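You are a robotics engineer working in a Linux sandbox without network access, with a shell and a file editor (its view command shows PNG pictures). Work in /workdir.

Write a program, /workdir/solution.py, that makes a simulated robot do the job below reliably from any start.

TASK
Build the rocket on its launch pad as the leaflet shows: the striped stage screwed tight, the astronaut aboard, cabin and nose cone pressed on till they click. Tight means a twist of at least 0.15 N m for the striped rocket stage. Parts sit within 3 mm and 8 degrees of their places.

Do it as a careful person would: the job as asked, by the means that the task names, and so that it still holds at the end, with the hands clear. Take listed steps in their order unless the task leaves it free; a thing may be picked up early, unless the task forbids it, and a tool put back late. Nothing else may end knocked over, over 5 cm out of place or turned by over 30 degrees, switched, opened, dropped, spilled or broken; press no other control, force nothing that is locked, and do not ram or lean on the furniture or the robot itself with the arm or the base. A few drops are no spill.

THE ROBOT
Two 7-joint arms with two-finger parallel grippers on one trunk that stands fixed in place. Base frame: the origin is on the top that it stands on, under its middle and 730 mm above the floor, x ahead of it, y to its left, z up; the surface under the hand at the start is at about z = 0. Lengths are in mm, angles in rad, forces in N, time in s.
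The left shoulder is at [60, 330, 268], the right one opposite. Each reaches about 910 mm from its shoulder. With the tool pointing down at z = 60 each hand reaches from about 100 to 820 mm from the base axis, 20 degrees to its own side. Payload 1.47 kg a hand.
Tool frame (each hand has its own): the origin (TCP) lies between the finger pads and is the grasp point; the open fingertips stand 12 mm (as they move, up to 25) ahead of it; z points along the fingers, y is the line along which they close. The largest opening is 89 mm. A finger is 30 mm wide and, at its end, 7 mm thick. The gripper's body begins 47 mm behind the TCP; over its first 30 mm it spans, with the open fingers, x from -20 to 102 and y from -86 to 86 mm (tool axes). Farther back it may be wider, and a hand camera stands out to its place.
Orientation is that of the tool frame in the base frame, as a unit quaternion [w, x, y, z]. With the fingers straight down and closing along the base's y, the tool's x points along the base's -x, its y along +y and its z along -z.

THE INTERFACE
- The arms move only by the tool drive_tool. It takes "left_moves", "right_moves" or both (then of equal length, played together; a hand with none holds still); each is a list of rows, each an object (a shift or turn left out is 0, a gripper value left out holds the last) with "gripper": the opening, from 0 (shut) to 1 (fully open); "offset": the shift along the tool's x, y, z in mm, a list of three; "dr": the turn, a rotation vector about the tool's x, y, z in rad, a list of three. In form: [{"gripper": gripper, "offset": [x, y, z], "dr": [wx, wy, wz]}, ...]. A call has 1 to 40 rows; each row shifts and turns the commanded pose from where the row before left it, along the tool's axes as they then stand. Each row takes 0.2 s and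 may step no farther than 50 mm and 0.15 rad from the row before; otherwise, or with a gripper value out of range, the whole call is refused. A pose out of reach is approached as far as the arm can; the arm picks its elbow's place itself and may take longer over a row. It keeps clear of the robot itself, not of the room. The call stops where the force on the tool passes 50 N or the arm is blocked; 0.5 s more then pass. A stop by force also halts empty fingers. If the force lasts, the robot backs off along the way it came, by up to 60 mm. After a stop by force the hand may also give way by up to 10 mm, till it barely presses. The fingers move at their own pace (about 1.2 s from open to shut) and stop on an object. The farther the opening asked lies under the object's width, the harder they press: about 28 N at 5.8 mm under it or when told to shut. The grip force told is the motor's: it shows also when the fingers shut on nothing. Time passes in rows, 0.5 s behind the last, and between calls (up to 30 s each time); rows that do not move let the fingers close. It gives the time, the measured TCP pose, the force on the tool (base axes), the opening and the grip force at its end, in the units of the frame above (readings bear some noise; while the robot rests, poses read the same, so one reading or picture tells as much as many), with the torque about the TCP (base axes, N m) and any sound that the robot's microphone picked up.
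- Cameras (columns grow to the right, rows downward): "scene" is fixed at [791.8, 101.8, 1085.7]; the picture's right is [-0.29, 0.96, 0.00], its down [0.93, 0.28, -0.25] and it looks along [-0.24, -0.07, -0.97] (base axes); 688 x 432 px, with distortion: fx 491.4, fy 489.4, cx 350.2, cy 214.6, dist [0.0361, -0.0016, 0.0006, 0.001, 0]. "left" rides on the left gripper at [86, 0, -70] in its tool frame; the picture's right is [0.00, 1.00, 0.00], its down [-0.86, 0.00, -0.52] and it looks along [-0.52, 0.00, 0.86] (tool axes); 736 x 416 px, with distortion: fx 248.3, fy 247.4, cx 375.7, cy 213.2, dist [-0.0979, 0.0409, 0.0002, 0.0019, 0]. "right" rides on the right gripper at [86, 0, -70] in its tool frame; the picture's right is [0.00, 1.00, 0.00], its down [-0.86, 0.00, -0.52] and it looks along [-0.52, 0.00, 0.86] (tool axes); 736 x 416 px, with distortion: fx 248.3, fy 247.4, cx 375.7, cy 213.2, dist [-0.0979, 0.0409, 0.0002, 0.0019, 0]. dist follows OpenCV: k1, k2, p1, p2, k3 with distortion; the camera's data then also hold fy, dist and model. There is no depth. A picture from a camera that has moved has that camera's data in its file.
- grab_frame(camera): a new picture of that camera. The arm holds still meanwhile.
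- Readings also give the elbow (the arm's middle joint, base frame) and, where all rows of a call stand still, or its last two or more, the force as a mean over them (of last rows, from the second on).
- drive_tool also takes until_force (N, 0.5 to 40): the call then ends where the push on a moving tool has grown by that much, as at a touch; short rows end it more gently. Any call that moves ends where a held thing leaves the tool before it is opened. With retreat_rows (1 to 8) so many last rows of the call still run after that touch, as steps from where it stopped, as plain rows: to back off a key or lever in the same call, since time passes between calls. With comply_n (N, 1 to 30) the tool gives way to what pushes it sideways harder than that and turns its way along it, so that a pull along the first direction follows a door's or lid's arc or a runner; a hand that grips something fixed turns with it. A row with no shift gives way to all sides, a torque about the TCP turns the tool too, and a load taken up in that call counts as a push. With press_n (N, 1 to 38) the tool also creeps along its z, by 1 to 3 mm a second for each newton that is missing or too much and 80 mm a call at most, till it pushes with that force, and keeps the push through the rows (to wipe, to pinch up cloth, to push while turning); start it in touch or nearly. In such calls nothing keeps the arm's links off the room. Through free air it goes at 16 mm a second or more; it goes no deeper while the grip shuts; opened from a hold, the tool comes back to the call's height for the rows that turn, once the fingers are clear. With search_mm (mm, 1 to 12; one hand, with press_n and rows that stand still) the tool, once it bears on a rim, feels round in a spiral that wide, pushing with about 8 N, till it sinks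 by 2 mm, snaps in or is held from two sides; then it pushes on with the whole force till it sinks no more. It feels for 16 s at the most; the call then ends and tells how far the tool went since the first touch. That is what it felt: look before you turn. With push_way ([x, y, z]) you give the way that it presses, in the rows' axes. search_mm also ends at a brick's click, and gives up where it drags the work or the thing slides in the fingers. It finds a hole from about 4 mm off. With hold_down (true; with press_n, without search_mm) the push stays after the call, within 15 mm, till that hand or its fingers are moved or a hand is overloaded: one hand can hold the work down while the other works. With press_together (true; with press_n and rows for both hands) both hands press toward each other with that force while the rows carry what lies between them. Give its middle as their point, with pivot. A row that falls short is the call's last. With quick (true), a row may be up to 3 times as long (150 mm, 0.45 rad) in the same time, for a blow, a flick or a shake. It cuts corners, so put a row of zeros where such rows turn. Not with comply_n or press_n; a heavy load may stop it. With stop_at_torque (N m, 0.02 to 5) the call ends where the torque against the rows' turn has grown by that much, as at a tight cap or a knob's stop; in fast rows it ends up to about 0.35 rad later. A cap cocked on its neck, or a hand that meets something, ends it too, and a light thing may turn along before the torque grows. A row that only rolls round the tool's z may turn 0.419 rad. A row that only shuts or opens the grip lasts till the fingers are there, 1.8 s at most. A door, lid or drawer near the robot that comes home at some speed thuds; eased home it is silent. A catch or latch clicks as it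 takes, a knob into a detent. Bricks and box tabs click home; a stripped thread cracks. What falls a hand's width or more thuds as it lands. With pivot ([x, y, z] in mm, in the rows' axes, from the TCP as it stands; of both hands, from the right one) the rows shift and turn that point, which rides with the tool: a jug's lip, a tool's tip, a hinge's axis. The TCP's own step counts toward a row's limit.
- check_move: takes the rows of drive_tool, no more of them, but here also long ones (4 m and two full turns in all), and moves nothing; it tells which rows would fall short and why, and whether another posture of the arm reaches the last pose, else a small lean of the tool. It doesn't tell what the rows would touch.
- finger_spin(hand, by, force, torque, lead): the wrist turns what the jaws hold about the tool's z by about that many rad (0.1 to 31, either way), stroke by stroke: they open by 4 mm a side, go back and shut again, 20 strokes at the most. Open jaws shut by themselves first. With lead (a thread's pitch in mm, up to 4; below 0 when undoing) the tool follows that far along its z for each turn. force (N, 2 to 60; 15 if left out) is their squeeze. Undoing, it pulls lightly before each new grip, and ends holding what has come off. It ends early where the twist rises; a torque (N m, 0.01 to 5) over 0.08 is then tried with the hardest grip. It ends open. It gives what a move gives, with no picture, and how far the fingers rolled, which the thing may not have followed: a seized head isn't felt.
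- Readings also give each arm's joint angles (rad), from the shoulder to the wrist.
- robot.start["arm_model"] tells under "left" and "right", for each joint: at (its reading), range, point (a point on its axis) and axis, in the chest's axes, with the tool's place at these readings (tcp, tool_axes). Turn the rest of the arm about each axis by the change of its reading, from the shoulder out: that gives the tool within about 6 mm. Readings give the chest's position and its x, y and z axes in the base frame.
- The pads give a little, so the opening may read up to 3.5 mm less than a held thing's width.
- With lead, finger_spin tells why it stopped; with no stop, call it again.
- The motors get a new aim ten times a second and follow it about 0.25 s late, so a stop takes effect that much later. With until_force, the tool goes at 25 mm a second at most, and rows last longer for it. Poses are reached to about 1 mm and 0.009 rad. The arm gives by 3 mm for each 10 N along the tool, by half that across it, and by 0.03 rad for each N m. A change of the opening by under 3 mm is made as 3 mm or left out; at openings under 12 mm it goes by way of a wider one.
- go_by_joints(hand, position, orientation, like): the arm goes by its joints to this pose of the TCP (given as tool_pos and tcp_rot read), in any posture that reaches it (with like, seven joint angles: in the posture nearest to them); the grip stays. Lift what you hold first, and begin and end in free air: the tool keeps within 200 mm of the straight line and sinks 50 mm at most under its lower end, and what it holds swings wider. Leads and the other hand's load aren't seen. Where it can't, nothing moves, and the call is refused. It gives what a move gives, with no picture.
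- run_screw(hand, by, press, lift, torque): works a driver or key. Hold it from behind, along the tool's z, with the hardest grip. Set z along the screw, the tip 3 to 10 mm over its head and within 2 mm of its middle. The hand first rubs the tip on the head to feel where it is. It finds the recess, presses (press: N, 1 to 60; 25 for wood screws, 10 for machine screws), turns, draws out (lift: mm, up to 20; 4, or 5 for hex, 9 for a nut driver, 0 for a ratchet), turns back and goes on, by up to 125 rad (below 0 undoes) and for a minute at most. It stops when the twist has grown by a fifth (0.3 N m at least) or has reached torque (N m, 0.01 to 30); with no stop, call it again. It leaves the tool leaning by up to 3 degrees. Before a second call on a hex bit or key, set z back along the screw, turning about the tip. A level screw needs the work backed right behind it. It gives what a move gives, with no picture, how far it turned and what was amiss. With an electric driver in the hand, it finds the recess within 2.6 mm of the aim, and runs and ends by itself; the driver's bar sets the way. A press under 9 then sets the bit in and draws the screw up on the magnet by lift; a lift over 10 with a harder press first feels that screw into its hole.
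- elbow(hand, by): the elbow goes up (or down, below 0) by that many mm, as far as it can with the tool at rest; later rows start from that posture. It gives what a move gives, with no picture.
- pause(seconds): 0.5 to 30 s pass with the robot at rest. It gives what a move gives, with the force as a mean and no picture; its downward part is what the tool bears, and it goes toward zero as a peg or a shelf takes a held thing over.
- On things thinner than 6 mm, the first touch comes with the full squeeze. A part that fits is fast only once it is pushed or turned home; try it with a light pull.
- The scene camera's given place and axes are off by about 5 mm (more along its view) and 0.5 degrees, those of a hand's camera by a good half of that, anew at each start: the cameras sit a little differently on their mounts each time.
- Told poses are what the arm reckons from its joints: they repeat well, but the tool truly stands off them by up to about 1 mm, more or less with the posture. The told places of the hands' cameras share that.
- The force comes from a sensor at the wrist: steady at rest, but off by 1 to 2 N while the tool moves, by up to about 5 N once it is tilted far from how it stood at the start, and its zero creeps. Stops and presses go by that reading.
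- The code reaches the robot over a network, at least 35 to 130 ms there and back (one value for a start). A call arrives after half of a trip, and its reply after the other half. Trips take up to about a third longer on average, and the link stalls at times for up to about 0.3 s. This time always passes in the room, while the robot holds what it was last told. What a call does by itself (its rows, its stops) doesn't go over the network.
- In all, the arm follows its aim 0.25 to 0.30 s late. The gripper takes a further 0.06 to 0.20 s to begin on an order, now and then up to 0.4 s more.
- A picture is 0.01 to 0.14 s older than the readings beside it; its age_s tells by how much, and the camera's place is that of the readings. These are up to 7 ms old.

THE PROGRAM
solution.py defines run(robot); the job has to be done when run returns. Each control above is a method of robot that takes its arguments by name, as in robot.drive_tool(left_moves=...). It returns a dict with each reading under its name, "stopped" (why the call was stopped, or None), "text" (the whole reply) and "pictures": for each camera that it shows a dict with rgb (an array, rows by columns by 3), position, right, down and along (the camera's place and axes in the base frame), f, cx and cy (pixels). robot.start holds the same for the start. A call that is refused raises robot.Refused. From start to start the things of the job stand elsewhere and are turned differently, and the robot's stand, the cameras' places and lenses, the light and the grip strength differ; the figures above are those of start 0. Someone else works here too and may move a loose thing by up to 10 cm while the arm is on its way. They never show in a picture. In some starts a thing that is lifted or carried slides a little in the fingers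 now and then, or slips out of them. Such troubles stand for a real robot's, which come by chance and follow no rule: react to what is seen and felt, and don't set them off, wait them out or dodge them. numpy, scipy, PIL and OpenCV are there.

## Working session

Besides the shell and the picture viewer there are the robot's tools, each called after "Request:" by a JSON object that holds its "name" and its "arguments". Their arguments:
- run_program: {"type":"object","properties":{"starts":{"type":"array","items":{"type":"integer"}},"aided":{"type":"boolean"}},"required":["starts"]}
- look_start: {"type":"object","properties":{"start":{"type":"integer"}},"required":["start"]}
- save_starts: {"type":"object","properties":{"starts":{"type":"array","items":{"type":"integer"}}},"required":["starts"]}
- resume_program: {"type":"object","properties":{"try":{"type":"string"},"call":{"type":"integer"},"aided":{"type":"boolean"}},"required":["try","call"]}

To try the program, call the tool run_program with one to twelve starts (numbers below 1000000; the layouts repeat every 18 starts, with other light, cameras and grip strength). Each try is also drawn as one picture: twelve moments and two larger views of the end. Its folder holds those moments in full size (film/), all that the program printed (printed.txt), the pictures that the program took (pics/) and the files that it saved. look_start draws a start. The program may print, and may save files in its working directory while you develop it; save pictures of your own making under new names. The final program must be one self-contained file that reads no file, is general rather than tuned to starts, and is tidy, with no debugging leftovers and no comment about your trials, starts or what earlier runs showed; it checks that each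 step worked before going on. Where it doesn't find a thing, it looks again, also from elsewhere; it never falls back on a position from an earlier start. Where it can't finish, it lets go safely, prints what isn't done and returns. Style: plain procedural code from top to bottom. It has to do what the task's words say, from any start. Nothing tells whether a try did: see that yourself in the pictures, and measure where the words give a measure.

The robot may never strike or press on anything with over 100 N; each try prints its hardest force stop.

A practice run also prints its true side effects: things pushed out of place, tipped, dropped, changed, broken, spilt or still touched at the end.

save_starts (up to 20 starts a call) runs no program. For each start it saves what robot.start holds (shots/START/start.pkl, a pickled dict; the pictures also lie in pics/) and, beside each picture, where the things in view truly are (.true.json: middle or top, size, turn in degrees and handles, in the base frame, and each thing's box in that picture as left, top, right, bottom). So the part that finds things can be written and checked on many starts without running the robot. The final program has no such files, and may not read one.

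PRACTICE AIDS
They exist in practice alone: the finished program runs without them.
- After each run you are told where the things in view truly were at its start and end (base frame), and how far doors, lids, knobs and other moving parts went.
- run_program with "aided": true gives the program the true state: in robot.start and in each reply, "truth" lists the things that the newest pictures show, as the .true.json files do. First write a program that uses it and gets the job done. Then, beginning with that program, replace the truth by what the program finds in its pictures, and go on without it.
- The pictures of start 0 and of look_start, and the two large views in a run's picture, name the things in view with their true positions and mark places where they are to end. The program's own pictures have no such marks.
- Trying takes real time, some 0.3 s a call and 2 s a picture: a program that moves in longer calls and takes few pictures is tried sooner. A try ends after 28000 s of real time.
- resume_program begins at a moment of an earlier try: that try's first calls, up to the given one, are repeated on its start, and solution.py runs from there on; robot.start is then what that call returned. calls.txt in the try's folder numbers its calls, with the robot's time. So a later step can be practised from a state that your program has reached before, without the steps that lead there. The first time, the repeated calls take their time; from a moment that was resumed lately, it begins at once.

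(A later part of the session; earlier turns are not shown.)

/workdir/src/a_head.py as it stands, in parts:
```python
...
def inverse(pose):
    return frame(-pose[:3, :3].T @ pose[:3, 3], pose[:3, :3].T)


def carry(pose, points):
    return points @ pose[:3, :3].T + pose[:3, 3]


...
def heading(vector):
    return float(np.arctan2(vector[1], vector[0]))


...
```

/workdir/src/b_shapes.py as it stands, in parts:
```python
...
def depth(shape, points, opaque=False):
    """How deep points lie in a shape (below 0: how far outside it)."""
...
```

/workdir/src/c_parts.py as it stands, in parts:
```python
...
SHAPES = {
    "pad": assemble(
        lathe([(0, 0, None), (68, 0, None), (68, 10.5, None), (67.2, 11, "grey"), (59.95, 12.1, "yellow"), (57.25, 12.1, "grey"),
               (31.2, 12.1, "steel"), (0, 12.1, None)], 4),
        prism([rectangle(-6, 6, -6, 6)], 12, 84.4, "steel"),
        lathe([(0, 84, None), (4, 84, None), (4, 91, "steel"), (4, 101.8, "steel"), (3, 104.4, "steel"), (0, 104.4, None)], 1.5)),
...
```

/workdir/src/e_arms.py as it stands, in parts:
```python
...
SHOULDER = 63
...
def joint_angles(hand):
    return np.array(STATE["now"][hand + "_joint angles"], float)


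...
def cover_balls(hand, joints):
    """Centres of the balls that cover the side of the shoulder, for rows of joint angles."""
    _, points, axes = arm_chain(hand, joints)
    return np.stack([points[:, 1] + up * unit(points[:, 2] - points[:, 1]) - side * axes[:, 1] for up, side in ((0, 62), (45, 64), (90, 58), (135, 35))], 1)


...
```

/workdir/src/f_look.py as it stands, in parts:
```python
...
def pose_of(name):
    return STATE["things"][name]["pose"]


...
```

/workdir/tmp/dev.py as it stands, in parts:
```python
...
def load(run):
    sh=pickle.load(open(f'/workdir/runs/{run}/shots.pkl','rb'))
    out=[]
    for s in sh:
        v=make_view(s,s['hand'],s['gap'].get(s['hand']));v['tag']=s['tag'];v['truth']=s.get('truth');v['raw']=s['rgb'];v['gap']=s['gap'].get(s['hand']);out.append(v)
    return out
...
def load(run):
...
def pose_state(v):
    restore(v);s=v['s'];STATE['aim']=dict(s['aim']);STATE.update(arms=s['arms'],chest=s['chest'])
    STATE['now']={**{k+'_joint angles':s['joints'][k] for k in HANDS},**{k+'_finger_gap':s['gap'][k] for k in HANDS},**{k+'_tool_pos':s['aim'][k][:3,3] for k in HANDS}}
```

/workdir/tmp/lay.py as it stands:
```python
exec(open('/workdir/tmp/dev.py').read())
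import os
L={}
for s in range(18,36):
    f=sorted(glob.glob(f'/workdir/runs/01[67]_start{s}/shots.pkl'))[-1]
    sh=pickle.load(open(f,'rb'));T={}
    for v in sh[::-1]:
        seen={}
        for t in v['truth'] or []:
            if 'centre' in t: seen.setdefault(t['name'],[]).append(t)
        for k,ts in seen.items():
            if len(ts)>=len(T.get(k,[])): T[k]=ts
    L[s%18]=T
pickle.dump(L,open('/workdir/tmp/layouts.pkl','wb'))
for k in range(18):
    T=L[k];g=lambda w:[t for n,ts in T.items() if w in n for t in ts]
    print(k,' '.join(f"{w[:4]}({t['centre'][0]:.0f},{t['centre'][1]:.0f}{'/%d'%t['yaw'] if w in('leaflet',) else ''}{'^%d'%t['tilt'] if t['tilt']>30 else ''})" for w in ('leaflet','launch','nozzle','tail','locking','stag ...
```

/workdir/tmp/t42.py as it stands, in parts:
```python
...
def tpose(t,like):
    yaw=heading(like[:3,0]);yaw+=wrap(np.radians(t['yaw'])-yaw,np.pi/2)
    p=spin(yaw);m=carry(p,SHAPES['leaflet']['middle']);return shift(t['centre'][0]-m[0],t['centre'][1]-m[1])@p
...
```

```bash
cd /workdir && cat src/j_build.py src/m_main.py src/z_dev.py
```

```text
# ------------------------------------------------------------------------------------ building

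# For each kind of part: the part that guides it, its seat in that part's frame, and how far over the
# seat it enters, is held from all sides, and is in.
SEATS = {
    "nozzle": ("pad", shift(z=12), 92, 62, 27),
    "tail": ("pad", shift(z=36), 68, 42, 2.5),
    "fin": ("tail", shift(13.45, 0, -17), 39, 33, 2.5),
    "ring": ("pad", shift(z=80), 24, 0, 2.5),
    "stage": ("pad", shift(z=90), 14, 0, 8.5),
    "cabin": ("stage", shift(z=50), 7, 0, 3.5),
    "astronaut": ("cabin", shift(z=12), 28, 0, 3.3),
    "nose": ("cabin", shift(z=32.7), 26, 0, 3.8),
}
NOZZLE_DROP = 25
OFFSETS = np.array(list(itertools.product(np.arange(-3, 3.1, 0.2), repeat=2)))
TIGHT = 0.21
THREAD_PITCH = 1.25
WRIST_SWING = 2.6


def seats_of(name):
    """The poses in which a part would be in its place."""
    base, seat, *_ = SEATS[kind_of(name)]
    seats = [pose_of(base) @ spin(angle) @ seat for angle in turns_of("tail" if name in FINS else name)]
    return [seat for seat in seats if name not in FINS
            or all(np.linalg.norm((seat - pose_of(other))[:3, 3]) > 8 for other in FINS if other in STATE["rocket"])]


def nearest_seat(name):
    return min(seats_of(name), key=lambda seat: np.linalg.norm((seat - pose_of(name))[:3]))


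def height_over(seat, name, view):
    """How high a view shows a part over its seat; infinite if it does not show it there at all."""
    shape, others = SHAPES[kind_of(name)], solids([name], seat[:3, 3], 150)
    poses = [seat, scan(shape, seat, [view], np.array([shift(z=height) for height in np.arange(0, 16, 0.5)]), others)]
    poses = [fit(shape, pose, [view], (2.5, 1.5), (0.5, 0.5, 1.5, 0.01, 0.01, 0.02), others=others) for pose in poses]
    shares = [edges.sum() / (len(edges) + 10) for pose in poses for edges in [edge_support(shape, pose, [view], others)]]
    print('   over seat', np.array(shares), np.array([(pose - seat)[2, 3] for pose in poses]))  # DEV
    return ((poses[1] if shares[1] > shares[0] + 0.02 else poses[0]) - seat)[2, 3] if max(shares) > 0.2 else np.inf


def sight_on_rocket(name, hand):
    """Looks where the rocket is and how high over its seat a part stands. Gives that height."""
    view = snap(hand)
    if not track_rocket([view], but=name):
        return np.inf
    height = height_over(nearest_seat(name), name, view)
    note(name, shift(z=min(height, 20)) @ nearest_seat(name))
    return height


def take_as_seated(name):
    """Counts a part to the rocket if it was seen in its place. Tells whether it was."""
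    pose, seat = pose_of(name), nearest_seat(name)
    miss = (pose - seat)[:3, 3]
    show('seat check', pose, seat)  # DEV
    seated = np.linalg.norm(miss[:2]) < 2.5 and -2.5 < miss[2] < {"stage": 8.5, "cabin": 3.5, "nose": 3.8}.get(name, 2.2) and angle_between(pose[:3, 2], Z) < 0.12
    if seated:
        note(name, shift(z=miss[2] * (name == "stage")) @ seat)
        STATE["rocket"].append(name)
    return seated


def bring(hand, name):
    """Carries the held part over its seat and measures both there. Gives the tool's pose at the seat."""
    thing = STATE["things"][name]
    base, _, entry, *_ = SEATS[thing["kind"]]
    for _ in range(4):
        k = visit(hand, [shift(z=entry + 14) @ seat @ inverse(thing["in hand"]) for seat in seats_of(name)], 3)
        if k is None:
            raise Trouble(f"the {hand} hand can't bring the {name} to the rocket")
        view, before = look_in_hand(hand), pose_of("pad")
        if not track_rocket([view]):
            find_rocket()
            continue
        show('pad moved', pose_of("pad"), before); b4 = pose_of(base)  # DEV
        guide = fit(SHAPES[base], pose_of(base), [view], (2.5, 1.5), (1, 1, 0.1, 0.001, 0.001, 0.01), others=solids([base], middle_of(base), 150))
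        show('guide ' + base, guide, b4)  # DEV
        goal = guide @ inverse(pose_of(base)) @ seats_of(name)[k] @ inverse(thing["in hand"])
        if np.linalg.norm((shift(z=entry + 14) @ goal - STATE["aim"][hand])[:3, 3]) < 6:
            return goal
    raise Trouble(f"the {name} did not come to rest over its place")


def likeliest_offset(misses, doubt):
    """Where to try next, beside the goal: near it, but away from the offsets that missed."""
    chance = (1 + (OFFSETS ** 2).sum(1) / doubt ** 2) ** -2
    for miss in misses:
        chance *= 1 - 0.85 * np.exp(-((OFFSETS - miss) ** 2).sum(1) / 0.3)
    return OFFSETS[chance.argmax()]


def lower(hand, height, pace, force):
    """Moves the tool down to a height, or till it touches with a force. Tells whether it touched."""
    return bool(drive(hand, shift(z=height - STATE["aim"][hand][2, 3]) @ STATE["aim"][hand], pace, until_force=force)["stopped"])


def insert(hand, name, goal, doubt):
    """Lowers the held part to its seat. Where it lands on a rim, it lifts it and tries beside that
    point. Tells whether the part is in."""
    _, _, entry, guided, inside = SEATS[kind_of(name)]
    end = goal[2, 3] + (NOZZLE_DROP if name == "nozzle" else -2)
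    drive(hand, shift(z=entry + 5) @ goal, 6)
    tare(hand)
    lowest, misses, force = np.inf, [], 4
    while len(misses) < 5 * doubt:
        if not lower(hand, max(end, STATE["aim"][hand][2, 3] - 8), 1.3, force):
            lower(hand, end, 2.2, 4)
        *aside, left = (told_pose(hand) - goal)[:3, 3]
        print('   left', round(left, 1), np.array(aside), felt(hand))  # DEV
        if left < inside:
            return True
        if left < lowest - 1.5:
            lowest, misses, force = left, [], 8
        elif left < guided:
            break
        else:
            misses.append(aside)
            twist = (0, 0.04, -0.04, 0, 0.08, -0.08)[len(misses) % 6] * (name == "tail")
            drive(hand, shift(*likeliest_offset(misses, doubt), left + 3) @ goal @ spin(twist), 6)
            force = 4
    drive(hand, shift(z=goal[2, 3] + entry + 14 - STATE["aim"][hand][2, 3]) @ STATE["aim"][hand], 3)
    return False


def put_on(name, attempt):
    """Fetches a part and puts it on the rocket."""
    for _ in range(4):
        hand, views = locate(name, attempt)
        if take_as_seated(name):
            return
        for hand in (hand, other_hand(hand)):
            park(other_hand(hand))
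            cost, *plan = plan_mounting(hand, name, [shift(z=NOZZLE_DROP * (name == "nozzle")) @ seat for seat in seats_of(name)])
            print('   mounting cost', hand, cost)  # DEV
            if np.isfinite(cost) or pose_of(name)[2, 2] < 0.4:
                break
        if np.isfinite(cost):
            break
        rearrange(nearest_hands(middle_of(name))[0], name, views)
    else:
        raise Trouble(f"the {name} did not come to stand")
    pick_up(hand, name, views, *plan)
    STATE["clicks"] = 0
    if not any(insert(hand, name, bring(hand, name), doubt) for doubt in (1.0, 1.3, 1.8, 3.0)):
        raise Trouble(f"the {name} does not go in")
    if felt(hand)[2] > 1.5:
        bear_down(hand, 0, 1)
    back_off(hand)
    if sight_on_rocket(name, hand) > 10 or not take_as_seated(name):
        raise Trouble(f"the {name} is not seen in its place")


def come_over(name, attempt, tool, gap):
    """Takes a hand to where it will grip or press a part of the rocket, given as the tool's pose
    on that part. Gives the hand and that pose, as a last look has it."""
    hand = nearest_hands(middle_of(name))[attempt % 3 == 2]
    park(other_hand(hand))
    for _ in range(3):
        tools = [spin(angle) @ tool for angle in turns_of(name)]
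        k = visit(hand, [shift(z=APPROACH) @ pose_of(name) @ choice for choice in tools], 5)
        if k is None:
            break
        if track_rocket([snap(hand)]):
            set_gap(hand, gap)
            return hand, pose_of(name) @ tools[k]
        find_rocket()
    raise Trouble(f"the {hand} hand can't get at the {name}")


def wrist_roll(hand):
    """How far the wrist has rolled about the tool's z."""
    model = STATE["arms"][hand]
    return joint_angles(hand)[6] * np.sign(np.dot(model["axis"][6], model["tool_axes"][2]))


def screw_on(hand, angle, **options):
    """Turns the tool to the right, following the thread. Tells whether it was stopped."""
    return bool(drive(hand, STATE["aim"][hand] @ spin(angle) @ shift(z=THREAD_PITCH * angle / (2 * np.pi)), twist=0.1, **options)["stopped"])


def run_down(hand):
    """Turns the gripped stage till it resists or the wrist's swing is used up. Tells whether it resists."""
    for angle in [(WRIST_SWING - wrist_roll(hand)) / 4] * 4:
        bear_down(hand, 14, 2)
        stopped = angle > 0 and screw_on(hand, angle, stop_at_torque=0.09)
        print('   roll', round(wrist_roll(hand), 2), stopped, felt(hand), told_pose(hand)[:3, 3])  # DEV
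        if stopped:
            return True
    return False


def tighten(hand):
    """Turns the gripped stage in small steps while it resists. Gives the torque that it came to."""
    bear_down(hand, 20)
    torques = [0.0] * 4
    while len(torques) < 30 and wrist_roll(hand) < WRIST_SWING + 0.3:
        screw_on(hand, 0.025)
        torques.append(felt(hand)[5])
        print('   tighten', round(wrist_roll(hand), 2), felt(hand), told_pose(hand)[:3, 3])  # DEV
        if np.median(torques[-5:]) >= TIGHT or len(torques) > 12 and np.median(torques[-7:]) < 0.06:
            break
    return np.median(torques[-5:])


def screw_tight(name, attempt):
    """Turns the stage down the stud, stroke by stroke, till it resists with the torque TIGHT."""
    hand, goal = come_over(name, attempt, grasp_pose(name, 0), 64)
    drive(hand, goal, 10, until_force=6)
    twist = 0.0
    for _ in range(8):
        for _ in range(2):
            drive(hand, STATE["aim"][hand] @ spin(max(-WRIST_SWING - wrist_roll(hand), -3)), twist=0.4)
        if sight_on_rocket(name, hand) > 10:
            raise Trouble("the stage is not seen on its stud")
        STATE["aim"][hand] = tool = told_pose(hand)
        show('stage from tool', pose_of(name), STATE["aim"][hand])  # DEV
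        drive(hand, frame((pose_of(name) @ grasp_pose(name, 0))[:3, 3], swing(tool[:3, 2], -Z) @ tool[:3, :3]), 3)
        tare(hand)
        if abs(set_gap(hand, 0) - GRIPS[name][0]) > 3:
            raise Trouble("the fingers missed the stage")
        if twist > 0.1 or run_down(hand):
            twist = tighten(hand)
        bear_down(hand, 0, 1)
        set_gap(hand, 64)
        if twist >= TIGHT:
            break
    drive(hand, shift(z=APPROACH) @ STATE["aim"][hand], 15)
    if sight_on_rocket(name, hand) > 2.5 or twist < TIGHT:
        raise Trouble("the stage is not tight on its seat")
    note(name, nearest_seat(name))


def press_home(name, attempt):
    """Presses on the cabin's floor or the nose's tip with shut fingertips till it clicks."""
    if STATE["clicks"]:
        return
    top, aside = {"cabin": (16.7, 0), "nose": (69.4, 3.5)}[name]
    hand, goal = come_over(name, attempt, pointing_down(top * Z, 0) @ shift(0, aside, -finger_reach(0)), 0)
    drive(hand, shift(z=28 if name == "cabin" else 10) @ goal, 10)
    tare(hand)
    drive(hand, shift(z=-5) @ goal, 2.2, until_force=4)
    if abs((told_pose(hand) - goal)[2, 3] - 1) > 3.5:
        raise Trouble(f"the fingers did not land on the {name}")
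    for force in (9, 15, 21, 27, 33, 38, 42):
        if not STATE["clicks"]:
            bear_down(hand, force, 2)
            print('   press', force, (told_pose(hand) - goal)[:3, 3], felt(hand))  # DEV
    bear_down(hand, 0, 1)
    drive(hand, shift(z=APPROACH) @ STATE["aim"][hand], 10)
    if not STATE["clicks"]:
        raise Trouble(f"the {name} did not click")


def make_room(name, attempt):
    """Moves loose parts that lie on or against the launch pad to a board."""
    for part in itertools.chain(*LOOK_ALIKES):
        if part in STATE["things"] and np.linalg.norm((middle_of(part) - middle_of(name))[:2]) < 62 + SHAPES[part]["radius"]:
            hand, views = locate(part, attempt)
            rearrange(hand, part, views)


# ------------------------------------------------------------------------------------- the job

STEPS = [(make_room, "pad"), (put_on, "nozzle"), (put_on, "tail"), *[(put_on, fin) for fin in FINS], (put_on, "ring"),
         (put_on, "stage"), (screw_tight, "stage"), (put_on, "cabin"), (press_home, "cabin"), (put_on, "astronaut"),
         (put_on, "nose"), (press_home, "nose")]


def free_hands():
    """Brings both hands clear and empty after a step that failed."""
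    for hand in HANDS:
        if STATE["held"][hand]:
            try:
                drive(hand, shift(z=50) @ STATE["aim"][hand], 10)
                set_down(hand)
            except Trouble as trouble:
                print(trouble)
        if STATE["held"][hand]:
            drive(hand, shift(z=-STATE["aim"][hand][2, 3]) @ STATE["aim"][hand], 5, until_force=3)
        if STATE["aim"][hand][2, 3] < 280:
            back_off(hand)


def do_step(step, name):
    """Tries a step till it works, five times at the most. Tells whether it did."""
    for attempt in range(5):
        try:
            step(name, attempt)
            return True
        except Trouble as trouble:
            print(f"{step.__name__} {name}: {trouble}")
            free_hands()
    return False


def run(robot):
    begin(robot)
    homes = {hand: shift(z=max(0, 350 - pose[2, 3])) @ pose for hand, pose in STATE["aim"].items()}
    done = 0
    try:
        survey()
        while done < len(STEPS) and do_step(*STEPS[done]):
            done += 1
        for hand in HANDS:
            visit(hand, [homes[hand]])
    except Trouble as trouble:
        print(trouble)
    print("Not done:", ", ".join(f"{step.__name__} {name}" for step, name in STEPS[done:]) or "nothing")

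# ---- development wrapper (not part of the final program)
import pickle, time as _time, traceback, os, sys
np.set_printoptions(precision=2, suppress=True, linewidth=200)
_SHOTS = []
_snap = snap
def snap(camera, tag=''):
    r = STATE["robot"].grab_frame(camera=camera); pic = r["pictures"][camera]
    f = sys._getframe(1); tag = f.f_code.co_name
    while tag in ('look_round', 'sight_on_rocket', 'look_closely'): f = f.f_back; tag = f.f_code.co_name
    _SHOTS.append(dict(pic, tag=tag + ':' + _STEP[0], hand=camera, gap={h: finger_gap(h) for h in HANDS}, truth=r.get('truth'),
                       things={n: t['pose'].copy() for n, t in STATE['things'].items()}, held=dict(STATE['held']), time=STATE['now']['time_s'],
                       inhand={n: t['in hand'].copy() for n, t in STATE['things'].items() if 'in hand' in t}, rocket=list(STATE['rocket']), table=dict(STATE['table']),
                       cal={k: v.copy() for k, v in STATE['mount error'].items()}, aim={h: told_pose(h) for h in HANDS}, joints={h: joint_angles(h) for h in HANDS}, arms=STATE['arms'], chest=STATE['chest']))
    if r.get('truth'): STATE['truth'] = r['truth']; _watch(r['truth'], camera)
    return make_view(pic, camera)
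_LAST = {}
def _watch(truth, camera):
    for t in truth:
        if 'centre' not in t: continue
        c = np.array(t['centre'], float); key = t['name']
        if 'fin' in key and 'board' not in key or [u['name'] for u in truth].count(key) > 1 or 'plug' in key: continue
        if key in _LAST and np.linalg.norm(c - _LAST[key]) > 4 and _WORDS.get(kind_of(_STEP[0]), '?') not in key: print('TRUTH moved', key, _LAST[key], c, 'at', STATE['now']['time_s'], 'step', _STEP[0])
        _LAST[key] = c
    n = STATE['held'].get(camera)
    if n:
        T = [t for t in truth if _WORDS[kind_of(n)] in t['name']]
        if T:
            p = told_pose(camera) @ STATE['things'][n]['in hand']; m = carry(p, SHAPES[kind_of(n)]['middle'])
            t = min(T, key=lambda t: np.linalg.norm(m - t['centre'])); d = told_pose(camera)[:3, :3].T @ (t['centre'] - m); dt = t['tilt'] - np.degrees(np.arccos(np.clip(p[2, 2], -1, 1)))
            print('TRUTH slid' if np.linalg.norm(d) > 4 or abs(dt) > 4 else '   truth in hand', n, d.round(1), 'dtilt', round(dt, 1))
_act = act
def act(control, **a):
    try: return _act(control, **a)
    finally:
        r = STATE['now']
        h = a.get('hand') or ('left' if 'left_moves' in a else 'right')
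        extra = [l for l in r['text'].split('\n') if not l.startswith(('time_s', 'left_', 'right_', 'chest', 'left joints', 'right joints', 'hardest', 'stops so'))]
        extra = [l for l in extra if 'as much as was asked' not in l and 'torque grew by the amount' not in l]
        if extra or VERBOSE:
            print('   .', r['time_s'], control, h, {k: v for k, v in a.items() if 'moves' not in k and k not in ('hand', 'position', 'orientation', 'like')} or '', r[h + '_tool_pos'], 'F', r[h + '_wrist_force'], 'gap', r[h + '_finger_gap'], ' | '.join(extra)[:330])
VERBOSE = False
_STEP = ['']
_WORDS = dict(pad='launch pad', nozzle='nozzle', tail='tail', ring='locking', fin='rocket fin', astronaut='astro', stage='stage', cabin='cabin', nose='nose', leaflet='leaflet')
def _vs_truth(name, pose):
    m = carry(pose, SHAPES[kind_of(name)]['middle'])
    T = [t for t in STATE.get('truth') or [] if _WORDS.get(kind_of(name), name) in t['name']]
    s = f"at {m.round(1)} tilt {np.degrees(np.arccos(np.clip(pose[2, 2], -1, 1))):.0f}"
    if not T: return s
    t = min(T, key=lambda t: np.linalg.norm(m - t['centre']))
    return s + f" | truth off {(m - t['centre']).round(1)} tilt {t['tilt']} dyaw {np.degrees(wrap(heading(pose[:3, 0]) - np.radians(t['yaw']), LOOKS[kind_of(name)][1] or 1e-9)):.1f}"
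_search = search
def search(names, views, middle, within):
    r = _search(names, views, middle, within)
    for n in names: print('   search', n, len(views), within, f'{r[n][0]:.2f} {_vs_truth(n, r[n][1])}' if n in r else 'none')
    return r
_do_step = do_step
def do_step(step, name):
    k = STEPS.index((step, name))
    if k < STATE.get('resume at', 0): return True
    STATE['resume at'] = k
    if not STATE.pop('just resumed', False): checkpoint(f'{k} {step.__name__} {name}')
    _STEP[0] = name
    if k >= STOP_AT: raise Trouble('dev stop')
    return _do_step(step, name)
STOP_AT = 99
LIMIT = 2400
def checkpoint(tag):
    os.makedirs('/workdir/ckpt', exist_ok=True)
    act('pause', seconds=0.5)
    keep = {k: v for k, v in STATE.items() if k not in ('robot', 'now', 'truth')}
    keep['things'] = {n: {k: v for k, v in t.items() if k not in ('shape', 'views')} for n, t in STATE['things'].items()}
    pickle.dump(keep, open('/workdir/ckpt/%s.pkl' % _key(STATE['now']), 'wb'))
    print('==', tag, 'time', STATE['now']['time_s'], 'call', _CALLS[0], 'real', round(_time.time() - _T0[0]), 'shots', len(_SHOTS), flush=True)
def _key(r):
    return '%.1f_%.0f_%.0f' % (r['time_s'], r['left_tool_pos'][0], r['right_tool_pos'][0])
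_survey = survey
def survey():
    robot = STATE['robot']
    if robot.start['time_s'] < 1:
        _survey(); print('   pad', _vs_truth('pad', pose_of('pad')), {k: np.r_[v[:3, 3], turn_vector(v[:3, :3]) * 1000].round(1).tolist() for k, v in STATE['mount error'].items()}); return
    import glob
    files = glob.glob('/workdir/ckpt/*.pkl')
    parts = lambda f: [float(x) for x in os.path.basename(f)[:-4].split('_')]
    off = lambda f: abs(parts(f)[0] - robot.start['time_s']) + abs(parts(f)[1] - robot.start['left_tool_pos'][0]) + abs(parts(f)[2] - robot.start['right_tool_pos'][0])
    print('resumed', min(files, key=off), off(min(files, key=off)))
    STATE.update(pickle.load(open(min(files, key=off), 'rb')), robot=robot, now=robot.start)
    STATE['just resumed'] = True
    for n, t in STATE['things'].items(): t['shape'] = SHAPES[t['kind']]
_CALLS = [0]; _T0 = [0]
class _Counting:
    def __init__(self, robot): self.robot, self.start = robot, robot.start
    def __getattr__(self, name):
        f = getattr(self.robot, name)
        if name == 'Refused': return f
        def call(**a):
            _CALLS[0] += 1
            if _time.time() - _T0[0] > LIMIT: raise RuntimeError('dev time limit')
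            return f(**a)
        return call
def show(tag, pose, ref=None):
    p = pose if ref is None else inverse(ref) @ pose
    print('  ', tag, p[:3, 3], 'deg', np.degrees(turn_vector(p[:3, :3])))
_run = run
def run(robot):
    t0 = _T0[0] = _time.time(); c0 = _time.process_time()
    log = open('log.txt', 'w', buffering=1); out = sys.stdout; sys.stdout = log
    try: _run(_Counting(robot))
    except Exception: traceback.print_exc(file=log)
    finally:
        pickle.dump(_SHOTS, open('shots.pkl', 'wb'))
        print('real', round(_time.time() - t0), 'cpu', round(_time.process_time() - c0), 'pictures', len(_SHOTS), 'sim', STATE['now']['time_s'])
        sys.stdout = out; log.close()
        print(''.join(l for l in open('log.txt') if not l.startswith(('  ', '=='))))
```

```bash
cd /workdir && cat tmp/dev.py tmp/t45.py tmp/ed.py tmp/f.sh tmp/sum.sh tmp/stop.py; ls runs | tail -30
```

```text
import pickle,time,sys
import glob
for f in sorted(glob.glob('/workdir/src/[a-m]_*.py')): exec(compile(open(f).read(),f,'exec'))
np.set_printoptions(precision=2,suppress=True,linewidth=170)
def load(run):
    sh=pickle.load(open(f'/workdir/runs/{run}/shots.pkl','rb'))
    out=[]
    for s in sh:
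        v=make_view(s,s['hand'],s['gap'].get(s['hand']));v['tag']=s['tag'];v['truth']=s.get('truth');v['raw']=s['rgb'];v['gap']=s['gap'].get(s['hand']);out.append(v)
    return out
def truth(v,name):
    return [t for t in v['truth'] if name in t['name']]
def draw(v,things,size=330,half=None,others=(),at=None,label=''):
    shape,pose=things[0]
    c=project(v,carry(pose,shape['middle']) if at is None else np.array(at,float))
    if half is None: half=np.abs(project(v,carry(pose,shape['corners']))-c).max()*1.25
    k=size/(2*half)
    M=np.array([[k,0,size/2-k*c[0]],[0,k,size/2-k*c[1]]])
    im=cv2.warpAffine(np.ascontiguousarray(v['raw'][...,::-1]),M,(size,size),flags=cv2.INTER_CUBIC)
    for shape,pose in things:
        P,T=seen_outline(v,shape,pose,others)
        if len(P)==0: continue
        g,d,cl=match_edges(v,P,T,2)
        for p,dd,cc in zip(project(v,P)@M[:,:2].T+M[:,2],d,cl):
            cv2.circle(im,(int(p[0]*16),int(p[1]*16)),14,(0,255,0) if abs(dd)<.8 and cc>.3 else (255,0,255),-1,cv2.LINE_AA,4)
    cv2.putText(im,label,(2,12),0,.42,(0,255,255),1)
    return im
def sheet(ims,cols=4,out='/workdir/tmp/a.png'):
    ims=list(ims)
    while len(ims)%cols: ims.append(np.zeros_like(ims[0]))
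    cv2.imwrite(out,np.vstack([np.hstack(ims[i:i+cols]) for i in range(0,len(ims),cols)]))
def dimfit(build,par,groups,fixed=(),cams=False,reaches=(5,4,3,2,2,1.5,1.5),slack=(20,20,20,.5,.5,.5),others=(),psl=2.,vsl=.3):
    """groups: list of [pose, views]; par dict"""
    names=[k for k in par if k not in fixed];p0=dict(par)
    for reach in reaches:
        shape=build(**par);pert=[build(**dict(par,**{k:par[k]+.03})) for k in names]
        nv=sum(len(g[1]) for g in groups)
        n=len(names)+6*len(groups)+12+3*nv;Js=[];rs=[];iv=0;rr=[]
        for gi,(pose,views) in enumerate(groups):
            mid=carry(pose,shape['middle'])
            for v in views:
                P,T=seen_outline(v,shape,pose,others);iv+=1
                if len(P)<5: continue
                g,d,cl=match_edges(v,P,T,reach);w=cl/(1+(d/(.4*reach))**2)/.6;rr.append(d[cl>.3])
                J=np.zeros((len(P),n));eye=carry(inverse(pose),camera_pose(v)[:3,3]);L=carry(inverse(pose),P)
                for k,sp in enumerate(pert):
                    Q,TQ=outline(sp,eye);D=((L[:,None]-Q[None])**2).sum(-1);j=D.argmin(1)
                    dd=Q[j]-L;dd-=TQ[j]*(dd*TQ[j]).sum(1,keepdims=True);dd[np.linalg.norm(dd,axis=1)>.1]=0
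                    J[:,k]=((dd@pose[:3,:3].T)*g).sum(1)/.03
                o=len(names)+6*gi;J[:,o:o+6]=np.c_[g,np.cross(P-mid,g)]
                Cp=camera_pose(v);o=len(names)+6*len(groups)+6*(v['camera']=='right')
                J[:,o:o+6]=-np.c_[g@Cp[:3,:3],np.cross(P-Cp[:3,3],g)@Cp[:3,:3]]
                o=n-3*nv+3*(iv-1);J[:,o:o+3]=g
                Js.append(J*w[:,None]);rs.append(d*w)
        sl=np.r_[[psl]*len(names),list(slack)*len(groups),([5,5,5,.01,.01,.01] if cams else [1e-6]*6)*2,[vsl]*(3*nv)]
        Js.append(np.diag(1/sl));rs.append(np.zeros(n))
        x=np.linalg.lstsq(np.vstack(Js),np.concatenate(rs),rcond=None)[0]
        for k,nm in enumerate(names): par[nm]+=x[k]
        for gi,g in enumerate(groups):
            o=len(names)+6*gi;g[0]=moved(g[0],x[o:o+6],carry(g[0],shape['middle']))
        for i,h in enumerate(HANDS):
            o=len(names)+6*len(groups)+6*i;STATE['mount error'][h]=STATE['mount error'][h]@frame(x[o:o+3],turn(x[o+3:o+6]))
    print({k:round(float(v),2) for k,v in par.items()},'mad px',round(float(np.median(np.abs(np.concatenate(rr)))),3),'view shifts rms',x[n-3*nv:].reshape(-1,3).std(0))
    for pose,_ in groups: print('  pose',pose[:3,3],'axis',pose[:3,2].round(3),'yaw',round(np.degrees(heading(pose[:3,0])),1))
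    if cams:
        for h in HANDS: print(h,STATE['mount error'][h][:3,3],turn_vector(STATE['mount error'][h][:3,:3])*1000)
    return build(**par)
def plane(v,o,u,w,ur,vr,ppm=5,st=10):
    a=np.arange(ur[0],ur[1],1/ppm);b=np.arange(vr[1],vr[0],-1/ppm)
    m=project(v,np.array(o,float)+a[None,:,None]*np.array(u)+b[:,None,None]*np.array(w)).astype(np.float32)
    im=cv2.remap(np.ascontiguousarray(v['raw'][...,::-1]),m[...,0],m[...,1],cv2.INTER_CUBIC)
    for a in range(int(np.ceil(ur[0]/st))*st,ur[1],st):
        x=int((a-ur[0])*ppm);cv2.putText(im,str(a),(x+1,10),0,.35,(0,255,255),1);im[::8,x]=(0,255,255)
    for b in range(int(np.ceil(vr[0]/st))*st,vr[1],st):
        y=min(int((vr[1]-b)*ppm),len(im)-1);cv2.putText(im,str(b),(1,y-1),0,.35,(0,255,255),1);im[y,::8]=(0,255,255)
    return im
def sideview(v,o,ax=Z,z0=-10):
    d=np.array(o)-camera_pose(v)[:3,3];u=unit(np.cross(d,ax))
    return plane(v,o,u,ax,(-38,38),(z0,z0+76))
def topview(v,o,yaw=0):
    return plane(v,o,level(np.radians(yaw)),level(np.radians(yaw+90)),(-38,38),(-38,38))

def load(run):
    sh=pickle.load(open(glob.glob(f'/workdir/runs/{run}*/shots.pkl')[0],'rb'))
    out=[]
    for s in sh:
        if 'arms' in s:
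            STATE.update(arms=s['arms'],chest=s['chest'],now={**{h+'_joint angles':s['joints'][h] for h in HANDS},**{h+'_finger_gap':s['gap'][h] for h in HANDS},**{h+'_tool_pos':s['aim'][h][:3,3] for h in HANDS}})
        v=make_view(s,s['hand']);v.update(tag=s['tag'],truth=s.get('truth'),raw=s['rgb'],gap=s['gap'].get(s['hand']),s=s);out.append(v)
    if 'cal' in sh[-1]: STATE['mount error']=sh[-1]['cal']
    return out
def ls(sh):
    print(' '.join(f"{i}:{v['camera'][0]}:{v['tag']}@{v['s']['time']:.0f}" for i,v in enumerate(sh)))
def crop(v,at,half=70,size=420,label=''):
    c=project(v,np.array(at,float));k=size/(2*half)
    im=cv2.warpAffine(np.ascontiguousarray(v['raw'][...,::-1]),np.array([[k,0,size/2-k*c[0]],[0,k,size/2-k*c[1]]]),(size,size),flags=cv2.INTER_CUBIC)
    cv2.putText(im,label,(2,12),0,.42,(0,255,255),1);return im
def rel(sh,i,j,h):
    v=dict(sh[j]);T=v['tool'] if v['camera']==h else v['s']['aim'][h]
    D=sh[i]['tool']@inverse(T);v['told']=D@v['told'];v['blockers']=[(a,D@b,c) for a,b,c in v['blockers']];return v

def restore(v):
    """STATE as it was when the picture was taken"""
    s=v['s'];STATE['things'].clear()
    for n,p in s['things'].items(): note(n,p.copy())
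    for n,p in s.get('inhand',{}).items():
        if n in STATE['things']: STATE['things'][n]['in hand']=p.copy()
    STATE['rocket']=list(s.get('rocket',[]));STATE['held']=dict(s['held']);STATE['mount error']=dict(s['cal']);STATE['table']=dict(s.get('table',{}))
WORDS=dict(pad='launch pad', nozzle='nozzle', tail='tail', ring='locking', fin='rocket fin', astronaut='astro', stage='stage', cabin='cabin', nose='nose', leaflet='leaflet')
def tru(v,name,m=None):
    T=[t for t in v['truth'] or [] if WORDS.get(kind_of(name),name) in t['name']]
    if m is None: m=middle_of(name)
    return min(T,key=lambda t:np.linalg.norm(m-t['centre'])) if T else None
def pose_state(v):
    restore(v);s=v['s'];STATE['aim']=dict(s['aim']);STATE.update(arms=s['arms'],chest=s['chest'])
    STATE['now']={**{k+'_joint angles':s['joints'][k] for k in HANDS},**{k+'_finger_gap':s['gap'][k] for k in HANDS},**{k+'_tool_pos':s['aim'][k][:3,3] for k in HANDS}}
exec(open('/workdir/tmp/t42.py').read().split('for run in')[0])
L=pickle.load(open('/workdir/tmp/layouts.pkl','rb'))
sh=load('024_start26');pose_state(sh[92]);like=pose_of('leaflet')
for k,t in [(8,dict(centre=[184,39],yaw=84)),(9,dict(centre=[206,43],yaw=89)),(14,dict(centre=[242,244],yaw=44)),(3,dict(centre=[218,-83],yaw=91))]:
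    note('leaflet',tpose(t,spin(np.radians(t['yaw']+(heading(like[:3,0])>0 and 0 or 180)))))
    for h in HANDS[:1] if k!=3 else HANDS[1:]:
      print('layout',k,h)
      for q2 in (-.5,0,.4,.8,1.):
        q=np.zeros((13,7));q[:,0]=np.arange(-1.5,1.6,.25);q[:,1]=q2
        print('  q2',q2,(-depth(SHAPES['leaflet'],carry(inverse(pose_of('leaflet')),cover_balls(h,q)))-SHOULDER).min(1).round(),misgivings(h,q).round())
def sub(path, old, new):
    path='/workdir/src/'+path if '/' not in path else path
    s=open(path).read(); assert s.count(old)==1,(path,old,s.count(old)); open(path,'w').write(s.replace(old,new))
def between_marks(path, a, b, new):
    path='/workdir/src/'+path
    s=open(path).read(); i=s.index(a); j=s.index(b,i) if b else len(s); open(path,'w').write(s[:i]+new+s[j:])
f () 
{ 
    grep -v 'in hand evidence\|pixels\|   track\|pad moved\|guide' runs/$1/log.txt | sed -n "/== $2 /,/== $3 /p" | cut -c1-230;
    echo
}
#!/bin/bash
# short digest of a run's logs
for f in /workdir/runs/$1*/log.txt; do echo "#### $f"; grep -v '^   \(track\|truth in\|in hand\|pixels\|pad moved\|guide\|roll\|stage from\|search\|seat check\|over seat\|gripped\|mounting\|press\|left\|tighten\|last look\)' $f | sed 's/^== \([0-9]*\) .* time \([0-9]*\).* call \([0-9]*\).*/[\1 t\2 c\3]/' | tr '\n' '~' | sed 's/\]~\[/][/g' | tr '~' '\n' | cut -c1-${2:-230}; done
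STOP_AT = 3
016_start23
016_start24
016_start25
016_start26
017_start27
017_start28
017_start29
017_start30
017_start31
017_start32
017_start33
017_start34
017_start35
018_start19
018_start21
019_start0
020_start22
020_start23
021_start24
021_start25
022_start24
022_start25
023_start42
023_start44
023_start45
023_start47
024_start26
024_start27
024_start28
024_start29
```

```bash
cd /workdir && cat tmp/t42.py tmp/t40.py; python tmp/lay.py 2>&1 | head -80; cat tmp/t44.py tmp/t43.py 2>/dev/null | head -60
```

```text
exec(open('/workdir/tmp/dev.py').read())
def tpose(t,like):
    yaw=heading(like[:3,0]);yaw+=wrap(np.radians(t['yaw'])-yaw,np.pi/2)
    p=spin(yaw);m=carry(p,SHAPES['leaflet']['middle']);return shift(t['centre'][0]-m[0],t['centre'][1]-m[1])@p
for run in sys.argv[1:]:
    sh=load(run);last=None;print(run)
    for i,v in enumerate(sh):
        if 'leaflet' not in v['s']['things']: continue
        pose_state(v);t=tru(v,'leaflet') or last;last=t
        if t is None: continue
        P=tpose(t,pose_of('leaflet'))
        if run=='024_start26' and v['s']['time']>770: P=tpose(dict(centre=[204,49,133],yaw=82),P)
        for h in HANDS:
            _,(pts,),(ax,)=arm_chain(h,joint_angles(h)[None])
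            s=np.linspace(0,1,21);line=pts[1]+s[:,None]*(pts[2]-pts[1]);d=-depth(SHAPES['leaflet'],carry(inverse(P),line))
            if d.min()<100: print('  ',i,v['tag'],h,round(v['s']['time']),joint_angles(h)[:4],'dist',d.min().round(),'share',s[d.argmin()].round(2))
exec(open('/workdir/tmp/dev.py').read())
sh=load('024_start29');ls(sh[84:]);v=sh[-1];pose_state(v)
print(middle_of('astronaut'),pose_of('leaflet')[:3,3],np.degrees(heading(pose_of('leaflet')[:3,0])),STATE['arms']['left']['point'],STATE['arms']['left']['range'])
p=middle_of('astronaut');names=['table','arm']+list(STATE['things'])
for hand in HANDS:
    facing=heading(STATE["chest"] + STATE["arms"][hand]["point"][0] - p)
    for turned,distance,pitch in CLOSE+((0,175,.1),(2.2,175,.1),(-2.2,175,.1),(3.1,175,.1)):
        ch=[looking_at(p, distance + more, facing + turned * factor, pitch + lean) for more in (0, 45) for factor in (0.75, 1.25) for lean in (-0.15, 0.15)]
        q,c=postures(hand,ch,least=15);print(hand,turned,c)
# true leaflets
for run in ('024_start26','024_start27','024_start28','024_start29','022_start24','022_start25','020_start22','020_start23'):
    sh=load(run);v=[v for v in sh if v['tag'].startswith('locate')][0];restore(v)
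    t=[tru(u,'leaflet') for u in sh if tru(u,'leaflet')][0]
    print(run,(middle_of('leaflet')-t['centre']).round(1),round(np.degrees(wrap(heading(pose_of('leaflet')[:3,0])-np.radians(t['yaw']),np.pi/2)),1),t['size'])
0 leaf(181,7/87) laun(457,16) nozz(441,-149) tail(431,-313) lock(534,-254) stag(647,-34) cabi(592,122) astr(451,170) nose(398,404^115)
1 laun(413,-106) nozz(576,-184) tail(418,-293) lock(392,-397) stag(652,-162) cabi(588,253) astr(418,54) nose(509,89^115)
2 leaf(195,26/88) laun(467,58) nozz(639,80) tail(501,-87) lock(374,-225) stag(657,-90) cabi(540,316) astr(345,127) nose(369,438^91)
3 leaf(218,-83/91) laun(476,-67) nozz(342,-379) tail(543,-371) lock(620,-80) stag(477,-271) cabi(562,100) astr(484,80) nose(599,268^115)
4 laun(421,-41) nozz(388,-250) tail(541,-355) lock(634,-102) stag(535,-197) cabi(541,5) astr(335,164) nose(580,418^115)
5 leaf(200,-32/91) laun(470,-37) nozz(604,-232) tail(365,-388) lock(495,-383) stag(464,-481) cabi(392,143) astr(658,213) nose(495,77^115)
6 laun(480,-35) nozz(391,-416) tail(543,-451) lock(631,-207) stag(385,-260) cabi(685,234) astr(669,110) nose(535,151^115)
7 leaf(218,-20/94) laun(450,-60) nozz(686,-306) tail(603,-151) lock(369,-310) stag(506,-173) cabi(373,290) astr(609,-38) nose(366,62^115)
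8 leaf(184,39/84) laun(466,-17) nozz(445,-208) tail(409,-455) lock(343,-302) stag(660,-71) cabi(590,222) astr(622,156) nose(597,295^115)
9 leaf(206,43/89) laun(480,45) nozz(527,-367) tail(404,-152) lock(524,-114) stag(333,-346) cabi(528,495) astr(299,312) nose(336,484^115)
10 leaf(184,-17/96) laun(470,-77) nozz(649,-71) tail(292,-314) lock(624,-341) stag(475,-524^90) cabi(565,383) astr(388,46) nose(407,387^98)
11 laun(462,-52) nozz(647,-424) tail(508,-307) lock(523,-466) stag(375,-197) cabi(440,344) astr(194,226) nose(593,107^94)
12 leaf(198,-2/93) laun(450,-32) nozz(512,-485) tail(639,-353) lock(384,-224) stag(588,-131) cabi(656,425) astr(655,121) nose(485,108^115)
13 laun(446,-51) nozz(426,-355) tail(366,-494) lock(599,-431) stag(642,-307) cabi(652,269) astr(526,67) nose(433,437^113)
14 leaf(242,244/44) laun(385,80) nozz(353,-248) tail(90,-117) lock(183,-262) stag(262,-96) cabi(671,56) astr(776,121) nose(736,444^117)
15 leaf(195,44/88) laun(436,56) nozz(356,-307) tail(434,-221) lock(468,-370) stag(576,-56^90) cabi(605,522) astr(638,118) nose(465,545^102)
16 leaf(180,-2/93) laun(455,6) nozz(543,-163) tail(458,-335) lock(632,1) stag(467,-85^74) cabi(392,150) astr(586,118) nose(335,526^115)
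17 leaf(184,26/83) laun(484,42) nozz(431,-78) tail(405,-275) lock(643,-294) stag(514,-459) cabi(504,475) astr(670,347) nose(398,185^115)
exec(open('/workdir/tmp/dev.py').read())
sh=load('024_start27');ls(sh[92:]);v=sh[95];pose_state(v);h='left'
th=STATE['things']['nose'];th['in hand']=fit_in_hand('nose',v);th['width']=55
print(STATE['aim'][h],joint_angles(h))
names=['table','arm']+[n for n in STATE['things'] if n!='nose']
print(dict(zip(names,clearances(h,joint_angles(h)[None],load=load_of(h))[0].round())))
for c,tool in plan_setting_down(h,'nose',inverse(th['in hand']))[:8]:
    g=shift(z=25)@tool;(q,),(cc,)=postures(h,[g],load=load_of(h),least=2);print(round(c,1),g[:3,3],g[:3,2],cc,q,np.isfinite(cc) and plan_travel(h,g,q) is not None)
for H in (100,125,150,200,250,300):
    w=straight_way(h,joint_angles(h),shift(z=H-STATE['aim'][h][2,3])@STATE['aim'][h]);print(H,None if w is None else (w[-1],clearance(h,w,load=load_of(h))))
for i in (103,104):
    v=sh[i];restore(v);t=tru(v,'nose');print(v['tag'],v['camera'],v['tool'][:3,3],middle_of('nose'),t['centre'],t['tilt'],v['gap'])
exec(open('/workdir/tmp/t42.py').read().split('for run in')[0])
sh=load('024_start26');v=sh[92];pose_state(v);h='left'
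_,(pts,),(ax,)=arm_chain(h,joint_angles(h)[None]);print(pts,ax[1])
a=unit(pts[2]-pts[1]);F=frame(pts[1],np.array([ax[1],np.cross(a,ax[1]),a]).T)
for nm,P in (('est',pose_of('leaflet')),('orig',tpose(dict(centre=[184,39,133],yaw=84),pose_of('leaflet'))),('final',tpose(dict(centre=[204,49,133],yaw=82),pose_of('leaflet')))):
    c=carry(P,np.array([[s*210,y,263] for s in (1,-1) for y in (50,)],float));c2=carry(P,SHAPES['leaflet']['corners']);c2=c2[c2[:,2]>250];k=c2[:,1].argmax()
    print(nm,'corner',c2[k],'in link frame (along j2 axis, front/back, up the link)',carry(inverse(F),c2[k]))
print(dict(zip(['table','arm']+list(STATE['things']),clearances(h,joint_angles(h)[None])[0].round())))
im=cv2.imread('/workdir/runs/024_start26/film/'+sorted(__import__('os').listdir('/workdir/runs/024_start26/film'))[10]);cv2.imwrite('/workdir/tmp/a.png',im)
```

```bash
cd /workdir && python tmp/t44.py; cat > tmp/t46.py <<'EOF'
exec(open('/workdir/tmp/t42.py').read().split('for run in')[0])
sh=load('024_start26');v=sh[92];pose_state(v);h='left'
q=joint_angles(h);print(q,pose_of('leaflet')[:3,3],np.degrees(heading(pose_of('leaflet')[:3,0])))
cb=cover_balls(h,q[None])[0];print(cb)
for nm,P in (('est',pose_of('leaflet')),('orig',tpose(dict(centre=[184,39,133],yaw=84),pose_of('leaflet'))),('final',tpose(dict(centre=[204,49,133],yaw=82),pose_of('leaflet')))):
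    print(nm,np.degrees(heading(P[:3,0])),(-depth(SHAPES['leaflet'],carry(inverse(P),cb))-SHOULDER).round())
EOF
python tmp/t46.py
```

```text
0:l:locate:nose@701 1:l:locate:nose@705 2:l:pick_up:nose@724 3:l:look_in_hand:nose@730 4:l:look_in_hand:nose@743 5:l:locate:nose@755 6:l:locate:nose@758 7:l:pick_up:nose@764 8:l:look_in_hand:nose@771 9:l:look_in_hand:nose@777 10:l:put_on:nose@787 11:l:come_over:nose@792 12:l:come_over:nose@802
   in hand evidence [ 35.  38.  55.  11.   8.  55.  11.  -7. -21.  -7.  -5. -12.  -7.  38.  56.  26.]
   pixels 6.078504000163804
[[ -0.38   0.32  -0.87 325.1 ]
 [  0.02   0.94   0.34 485.6 ]
 [  0.92   0.11  -0.37  68.4 ]
 [  0.     0.     0.     1.  ]] [-0.1   0.59 -0.05  2.   -0.46  1.66  2.99]
{'table': np.float64(36.0), 'arm': np.float64(140.0), 'stand': np.float64(135.0), 'leaflet': np.float64(15.0), 'fin board': np.float64(25.0), 'hull board': np.float64(120.0), 'pad': np.float64(120.0), 'fin 1': np.float64(120.0), 'fin 2': np.float64(120.0), 'fin 3': np.float64(120.0), 'fin 4': np.float64(120.0), 'nozzle': np.float64(120.0), 'stage': np.float64(120.0), 'tail': np.float64(120.0), 'cabin': np.float64(120.0), 'ring': np.float64(120.0), 'astronaut': np.float64(120.0)}
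4.7 [415.12 403.81  63.03] [-0.43 -0.43 -0.79] 0.5489056615424036 [ 0.28  0.49 -0.7   2.05  0.51  1.41  0.06] True
4.7 [415.12 403.81  63.03] [-0.   -0.61 -0.79] 0.6455133757985945 [ 0.18  0.27 -0.7   2.36  0.81  1.15  0.47] True
4.8 [415.12 403.81  63.03] [-0.61  0.   -0.79] 0.4795289155167404 [ 0.49  0.54 -0.7   2.    0.19  1.38 -0.35] True
5.3 [575.12 404.04  63.09] [ 0.43 -0.43 -0.79] 0.8668694417412056 [ 0.36  0.44 -0.7   2.2   1.43  0.84  0.94] True
5.5 [415.12 403.81  63.03] [ 0.43 -0.43 -0.79] 1.4961162087065576 [ 0.26 -0.04 -0.7   2.71  1.27  0.62  0.79] True
6.3 [415.12 403.81  63.03] [ 0.43  0.43 -0.79] 2.1033780203251453 [-0.14 -0.1   0.    2.79 -1.82  0.39 -0.77] True
6.3 [575.12 404.04  63.09] [ 0.61  0.   -0.79] 2.0154715027184493 [ 0.64  0.41 -0.7   2.27  2.11  0.25  1.17] True
7.1 [415.12 403.81  63.03] [ 0.61  0.   -0.79] 2.7290674523293657 [-0.16 -0.08  0.    2.72  2.57  0.18  0.43] False
100 (array([-0.09,  0.52, -0.05,  2.01, -0.46,  1.72,  2.96]), np.float64(16.44490925350459))
125 (array([-0.09,  0.47, -0.05,  2.02, -0.47,  1.77,  2.94]), np.float64(16.699306328549994))
150 (array([-0.09,  0.41, -0.05,  2.01, -0.47,  1.82,  2.92]), np.float64(16.826297324965466))
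200 (array([-0.08,  0.32, -0.05,  1.99, -0.48,  1.93,  2.87]), np.float64(16.953147883134235))
250 (array([-0.07,  0.25, -0.05,  1.94, -0.5 ,  2.04,  2.81]), np.float64(16.910502360418818))
300 (array([-0.06,  0.19, -0.05,  1.87, -0.53,  2.15,  2.75]), np.float64(16.966927932093142))
come_over:nose left [477.1  42.9 312.6] [479.63  45.87 207.95] [478.0, 42.0, 273.0] 0 27.6
come_over:nose left [477.8  43.  311.7] [479.76  45.8  207.94] [480.0, 44.0, 209.0] 0 0.0
[ 0.06  1.01 -0.01  0.91  0.03  1.82  0.04] [181.34  37.15   0.27] 84.01210488242118
[[ 56.55 268.11 268.  ]
 [ 94.39 263.88 292.06]
 [132.71 267.63 316.11]
 [172.03 288.36 340.17]]
est 84.01210488242118 [ 16. -13. -15.  13.]
orig 84.0 [ 19. -12. -15.  11.]
final 82.0 [44. 10. -8.  6.]
```

```bash
cd /workdir && sed -i "s/spin(np.radians(t\['yaw'\]+(heading(like\[:3,0\])>0 and 0 or 180)))/spin(np.radians(t['yaw']))/" tmp/t45.py && python tmp/t45.py; source tmp/f.sh; sed -n '/== 12 /,$p' runs/024_start29/log.txt | cut -c1-250 | head -60
```

```text
layout 8 left
  q2 -0.5 [  1.  -7. -12. -15. -10.   1.  15.  30.  45.  59.  72.  82.  92.] [ 3.  8. 10.  7.  2.  1.  0.  0.  0.  0.  0.  0.  0.]
  q2 0 [ 12.  -2. -12. -15. -10.   1.  15.  30.  45.  59.  72.  82.  92.] [0. 1. 6. 8. 5. 1. 0. 0. 0. 0. 0. 0. 0.]
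  q2 0.4 [ 12.  -2. -12. -15. -10.  -2.   8.  21.  36.  51.  65.  78.  89.] [0. 1. 3. 8. 9. 6. 0. 0. 0. 0. 0. 0. 0.]
  q2 0.8 [ 12.  -2. -12. -15. -12. -14.  -8.   1.  10.  24.  37.  51.  69.] [ 0.  1.  2.  7. 12. 16. 22. 12.  0.  0.  0.  0.  0.]
  q2 1.0 [ 12.  -2. -12. -15. -14. -19. -14. -14.  -5.   6.  14.  32.  54.] [ 0.  1.  2.  7. 13. 34. 43. 45. 28.  4.  0.  0.  0.]
layout 9 left
  q2 -0.5 [  3.  -5.  -9. -12.  -6.   5.  19.  34.  48.  62.  75.  86.  95.] [3. 7. 8. 5. 1. 0. 0. 0. 0. 0. 0. 0. 0.]
  q2 0 [ 13.   0.  -9. -12.  -6.   5.  19.  34.  48.  62.  75.  86.  95.] [0. 1. 5. 6. 3. 0. 0. 0. 0. 0. 0. 0. 0.]
  q2 0.4 [ 13.   0.  -9. -12.  -6.   0.  11.  24.  39.  54.  68.  81.  93.] [0. 1. 2. 7. 7. 4. 0. 0. 0. 0. 0. 0. 0.]
  q2 0.8 [ 13.   0.  -9. -12. -10. -12.  -5.   2.  13.  28.  40.  55.  73.] [ 0.  1.  2.  6. 11. 14. 19.  8.  0.  0.  0.  0.  0.]
  q2 1.0 [ 13.   0.  -9. -12. -12. -17. -13. -13.  -2.   7.  18.  37.  61.] [ 0.  1.  2.  6. 11. 32. 41. 42. 23.  2.  0.  0.  0.]
layout 14 left
  q2 -0.5 [ 4.  1. -3. -5. -3.  3. 12. 23. 37. 52. 67. 82. 94.] [2. 4. 5. 4. 1. 1. 0. 0. 0. 0. 0. 0. 0.]
  q2 0 [10.  2. -3. -5. -3.  3. 12. 23. 37. 52. 67. 82. 94.] [0. 1. 2. 3. 2. 1. 0. 0. 0. 0. 0. 0. 0.]
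  q2 0.4 [10.  2. -3. -5. -3.  3.  8. 16. 27. 41. 56. 71. 85.] [0. 1. 1. 4. 4. 3. 0. 0. 0. 0. 0. 0. 0.]
  q2 0.8 [10.  2. -3. -5. -5. -6. -4.  2.  6. 13. 24. 35. 45.] [ 0.  1.  1.  6.  8. 13. 14. 10.  3.  0.  0.  0.  0.]
  q2 1.0 [ 10.   2.  -3.  -5.  -9. -11. -11. -12.  -9.  -3.   6.  10.  22.] [ 0.  1.  2.  7. 23. 34. 41. 40. 33. 22.  4.  0.  0.]
layout 3 right
  q2 -0.5 [ 95.  97.  96.  93.  88.  81.  71.  60.  47.  33.  19.   4. -10.] [0. 0. 0. 0. 0. 0. 0. 0. 0. 0. 0. 0. 2.]
  q2 0 [ 95.  97.  96.  93.  88.  81.  71.  60.  47.  33.  19.   4. -10.] [0. 0. 0. 0. 0. 0. 0. 0. 0. 0. 0. 0. 5.]
  q2 0.4 [ 95.  97.  96.  93.  88.  78.  67.  54.  40.  25.  11.  -1. -10.] [ 0.  0.  0.  0.  0.  0.  0.  0.  0.  0.  0.  5. 11.]
  q2 0.8 [ 95.  97.  96.  92.  81.  65.  48.  34.  18.   5.  -5. -16. -20.] [ 0.  0.  0.  0.  0.  0.  0.  0.  0.  5. 23. 29. 26.]
  q2 1.0 [ 95.  97.  96.  91.  76.  55.  33.  14.   3. -11. -16. -22. -24.] [ 0.  0.  0.  0.  0.  0.  0.  0. 13. 40. 52. 51. 44.]
== 12 put_on astronaut time 655.9 call 428 real 1068 shots 86
put_on astronaut: the right arm found no way to [178. 257. 167.]
put_on astronaut: the right arm found no way to [178. 257. 167.]
put_on astronaut: the right arm found no way to [178. 257. 142.]
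put_on astronaut: the right arm found no way to [178. 257. 167.]
put_on astronaut: the right arm found no way to [178. 257. 167.]
Not done: put_on astronaut, put_on nose, press_home nose
real 1159 cpu 96 pictures 90 sim 761.1
```

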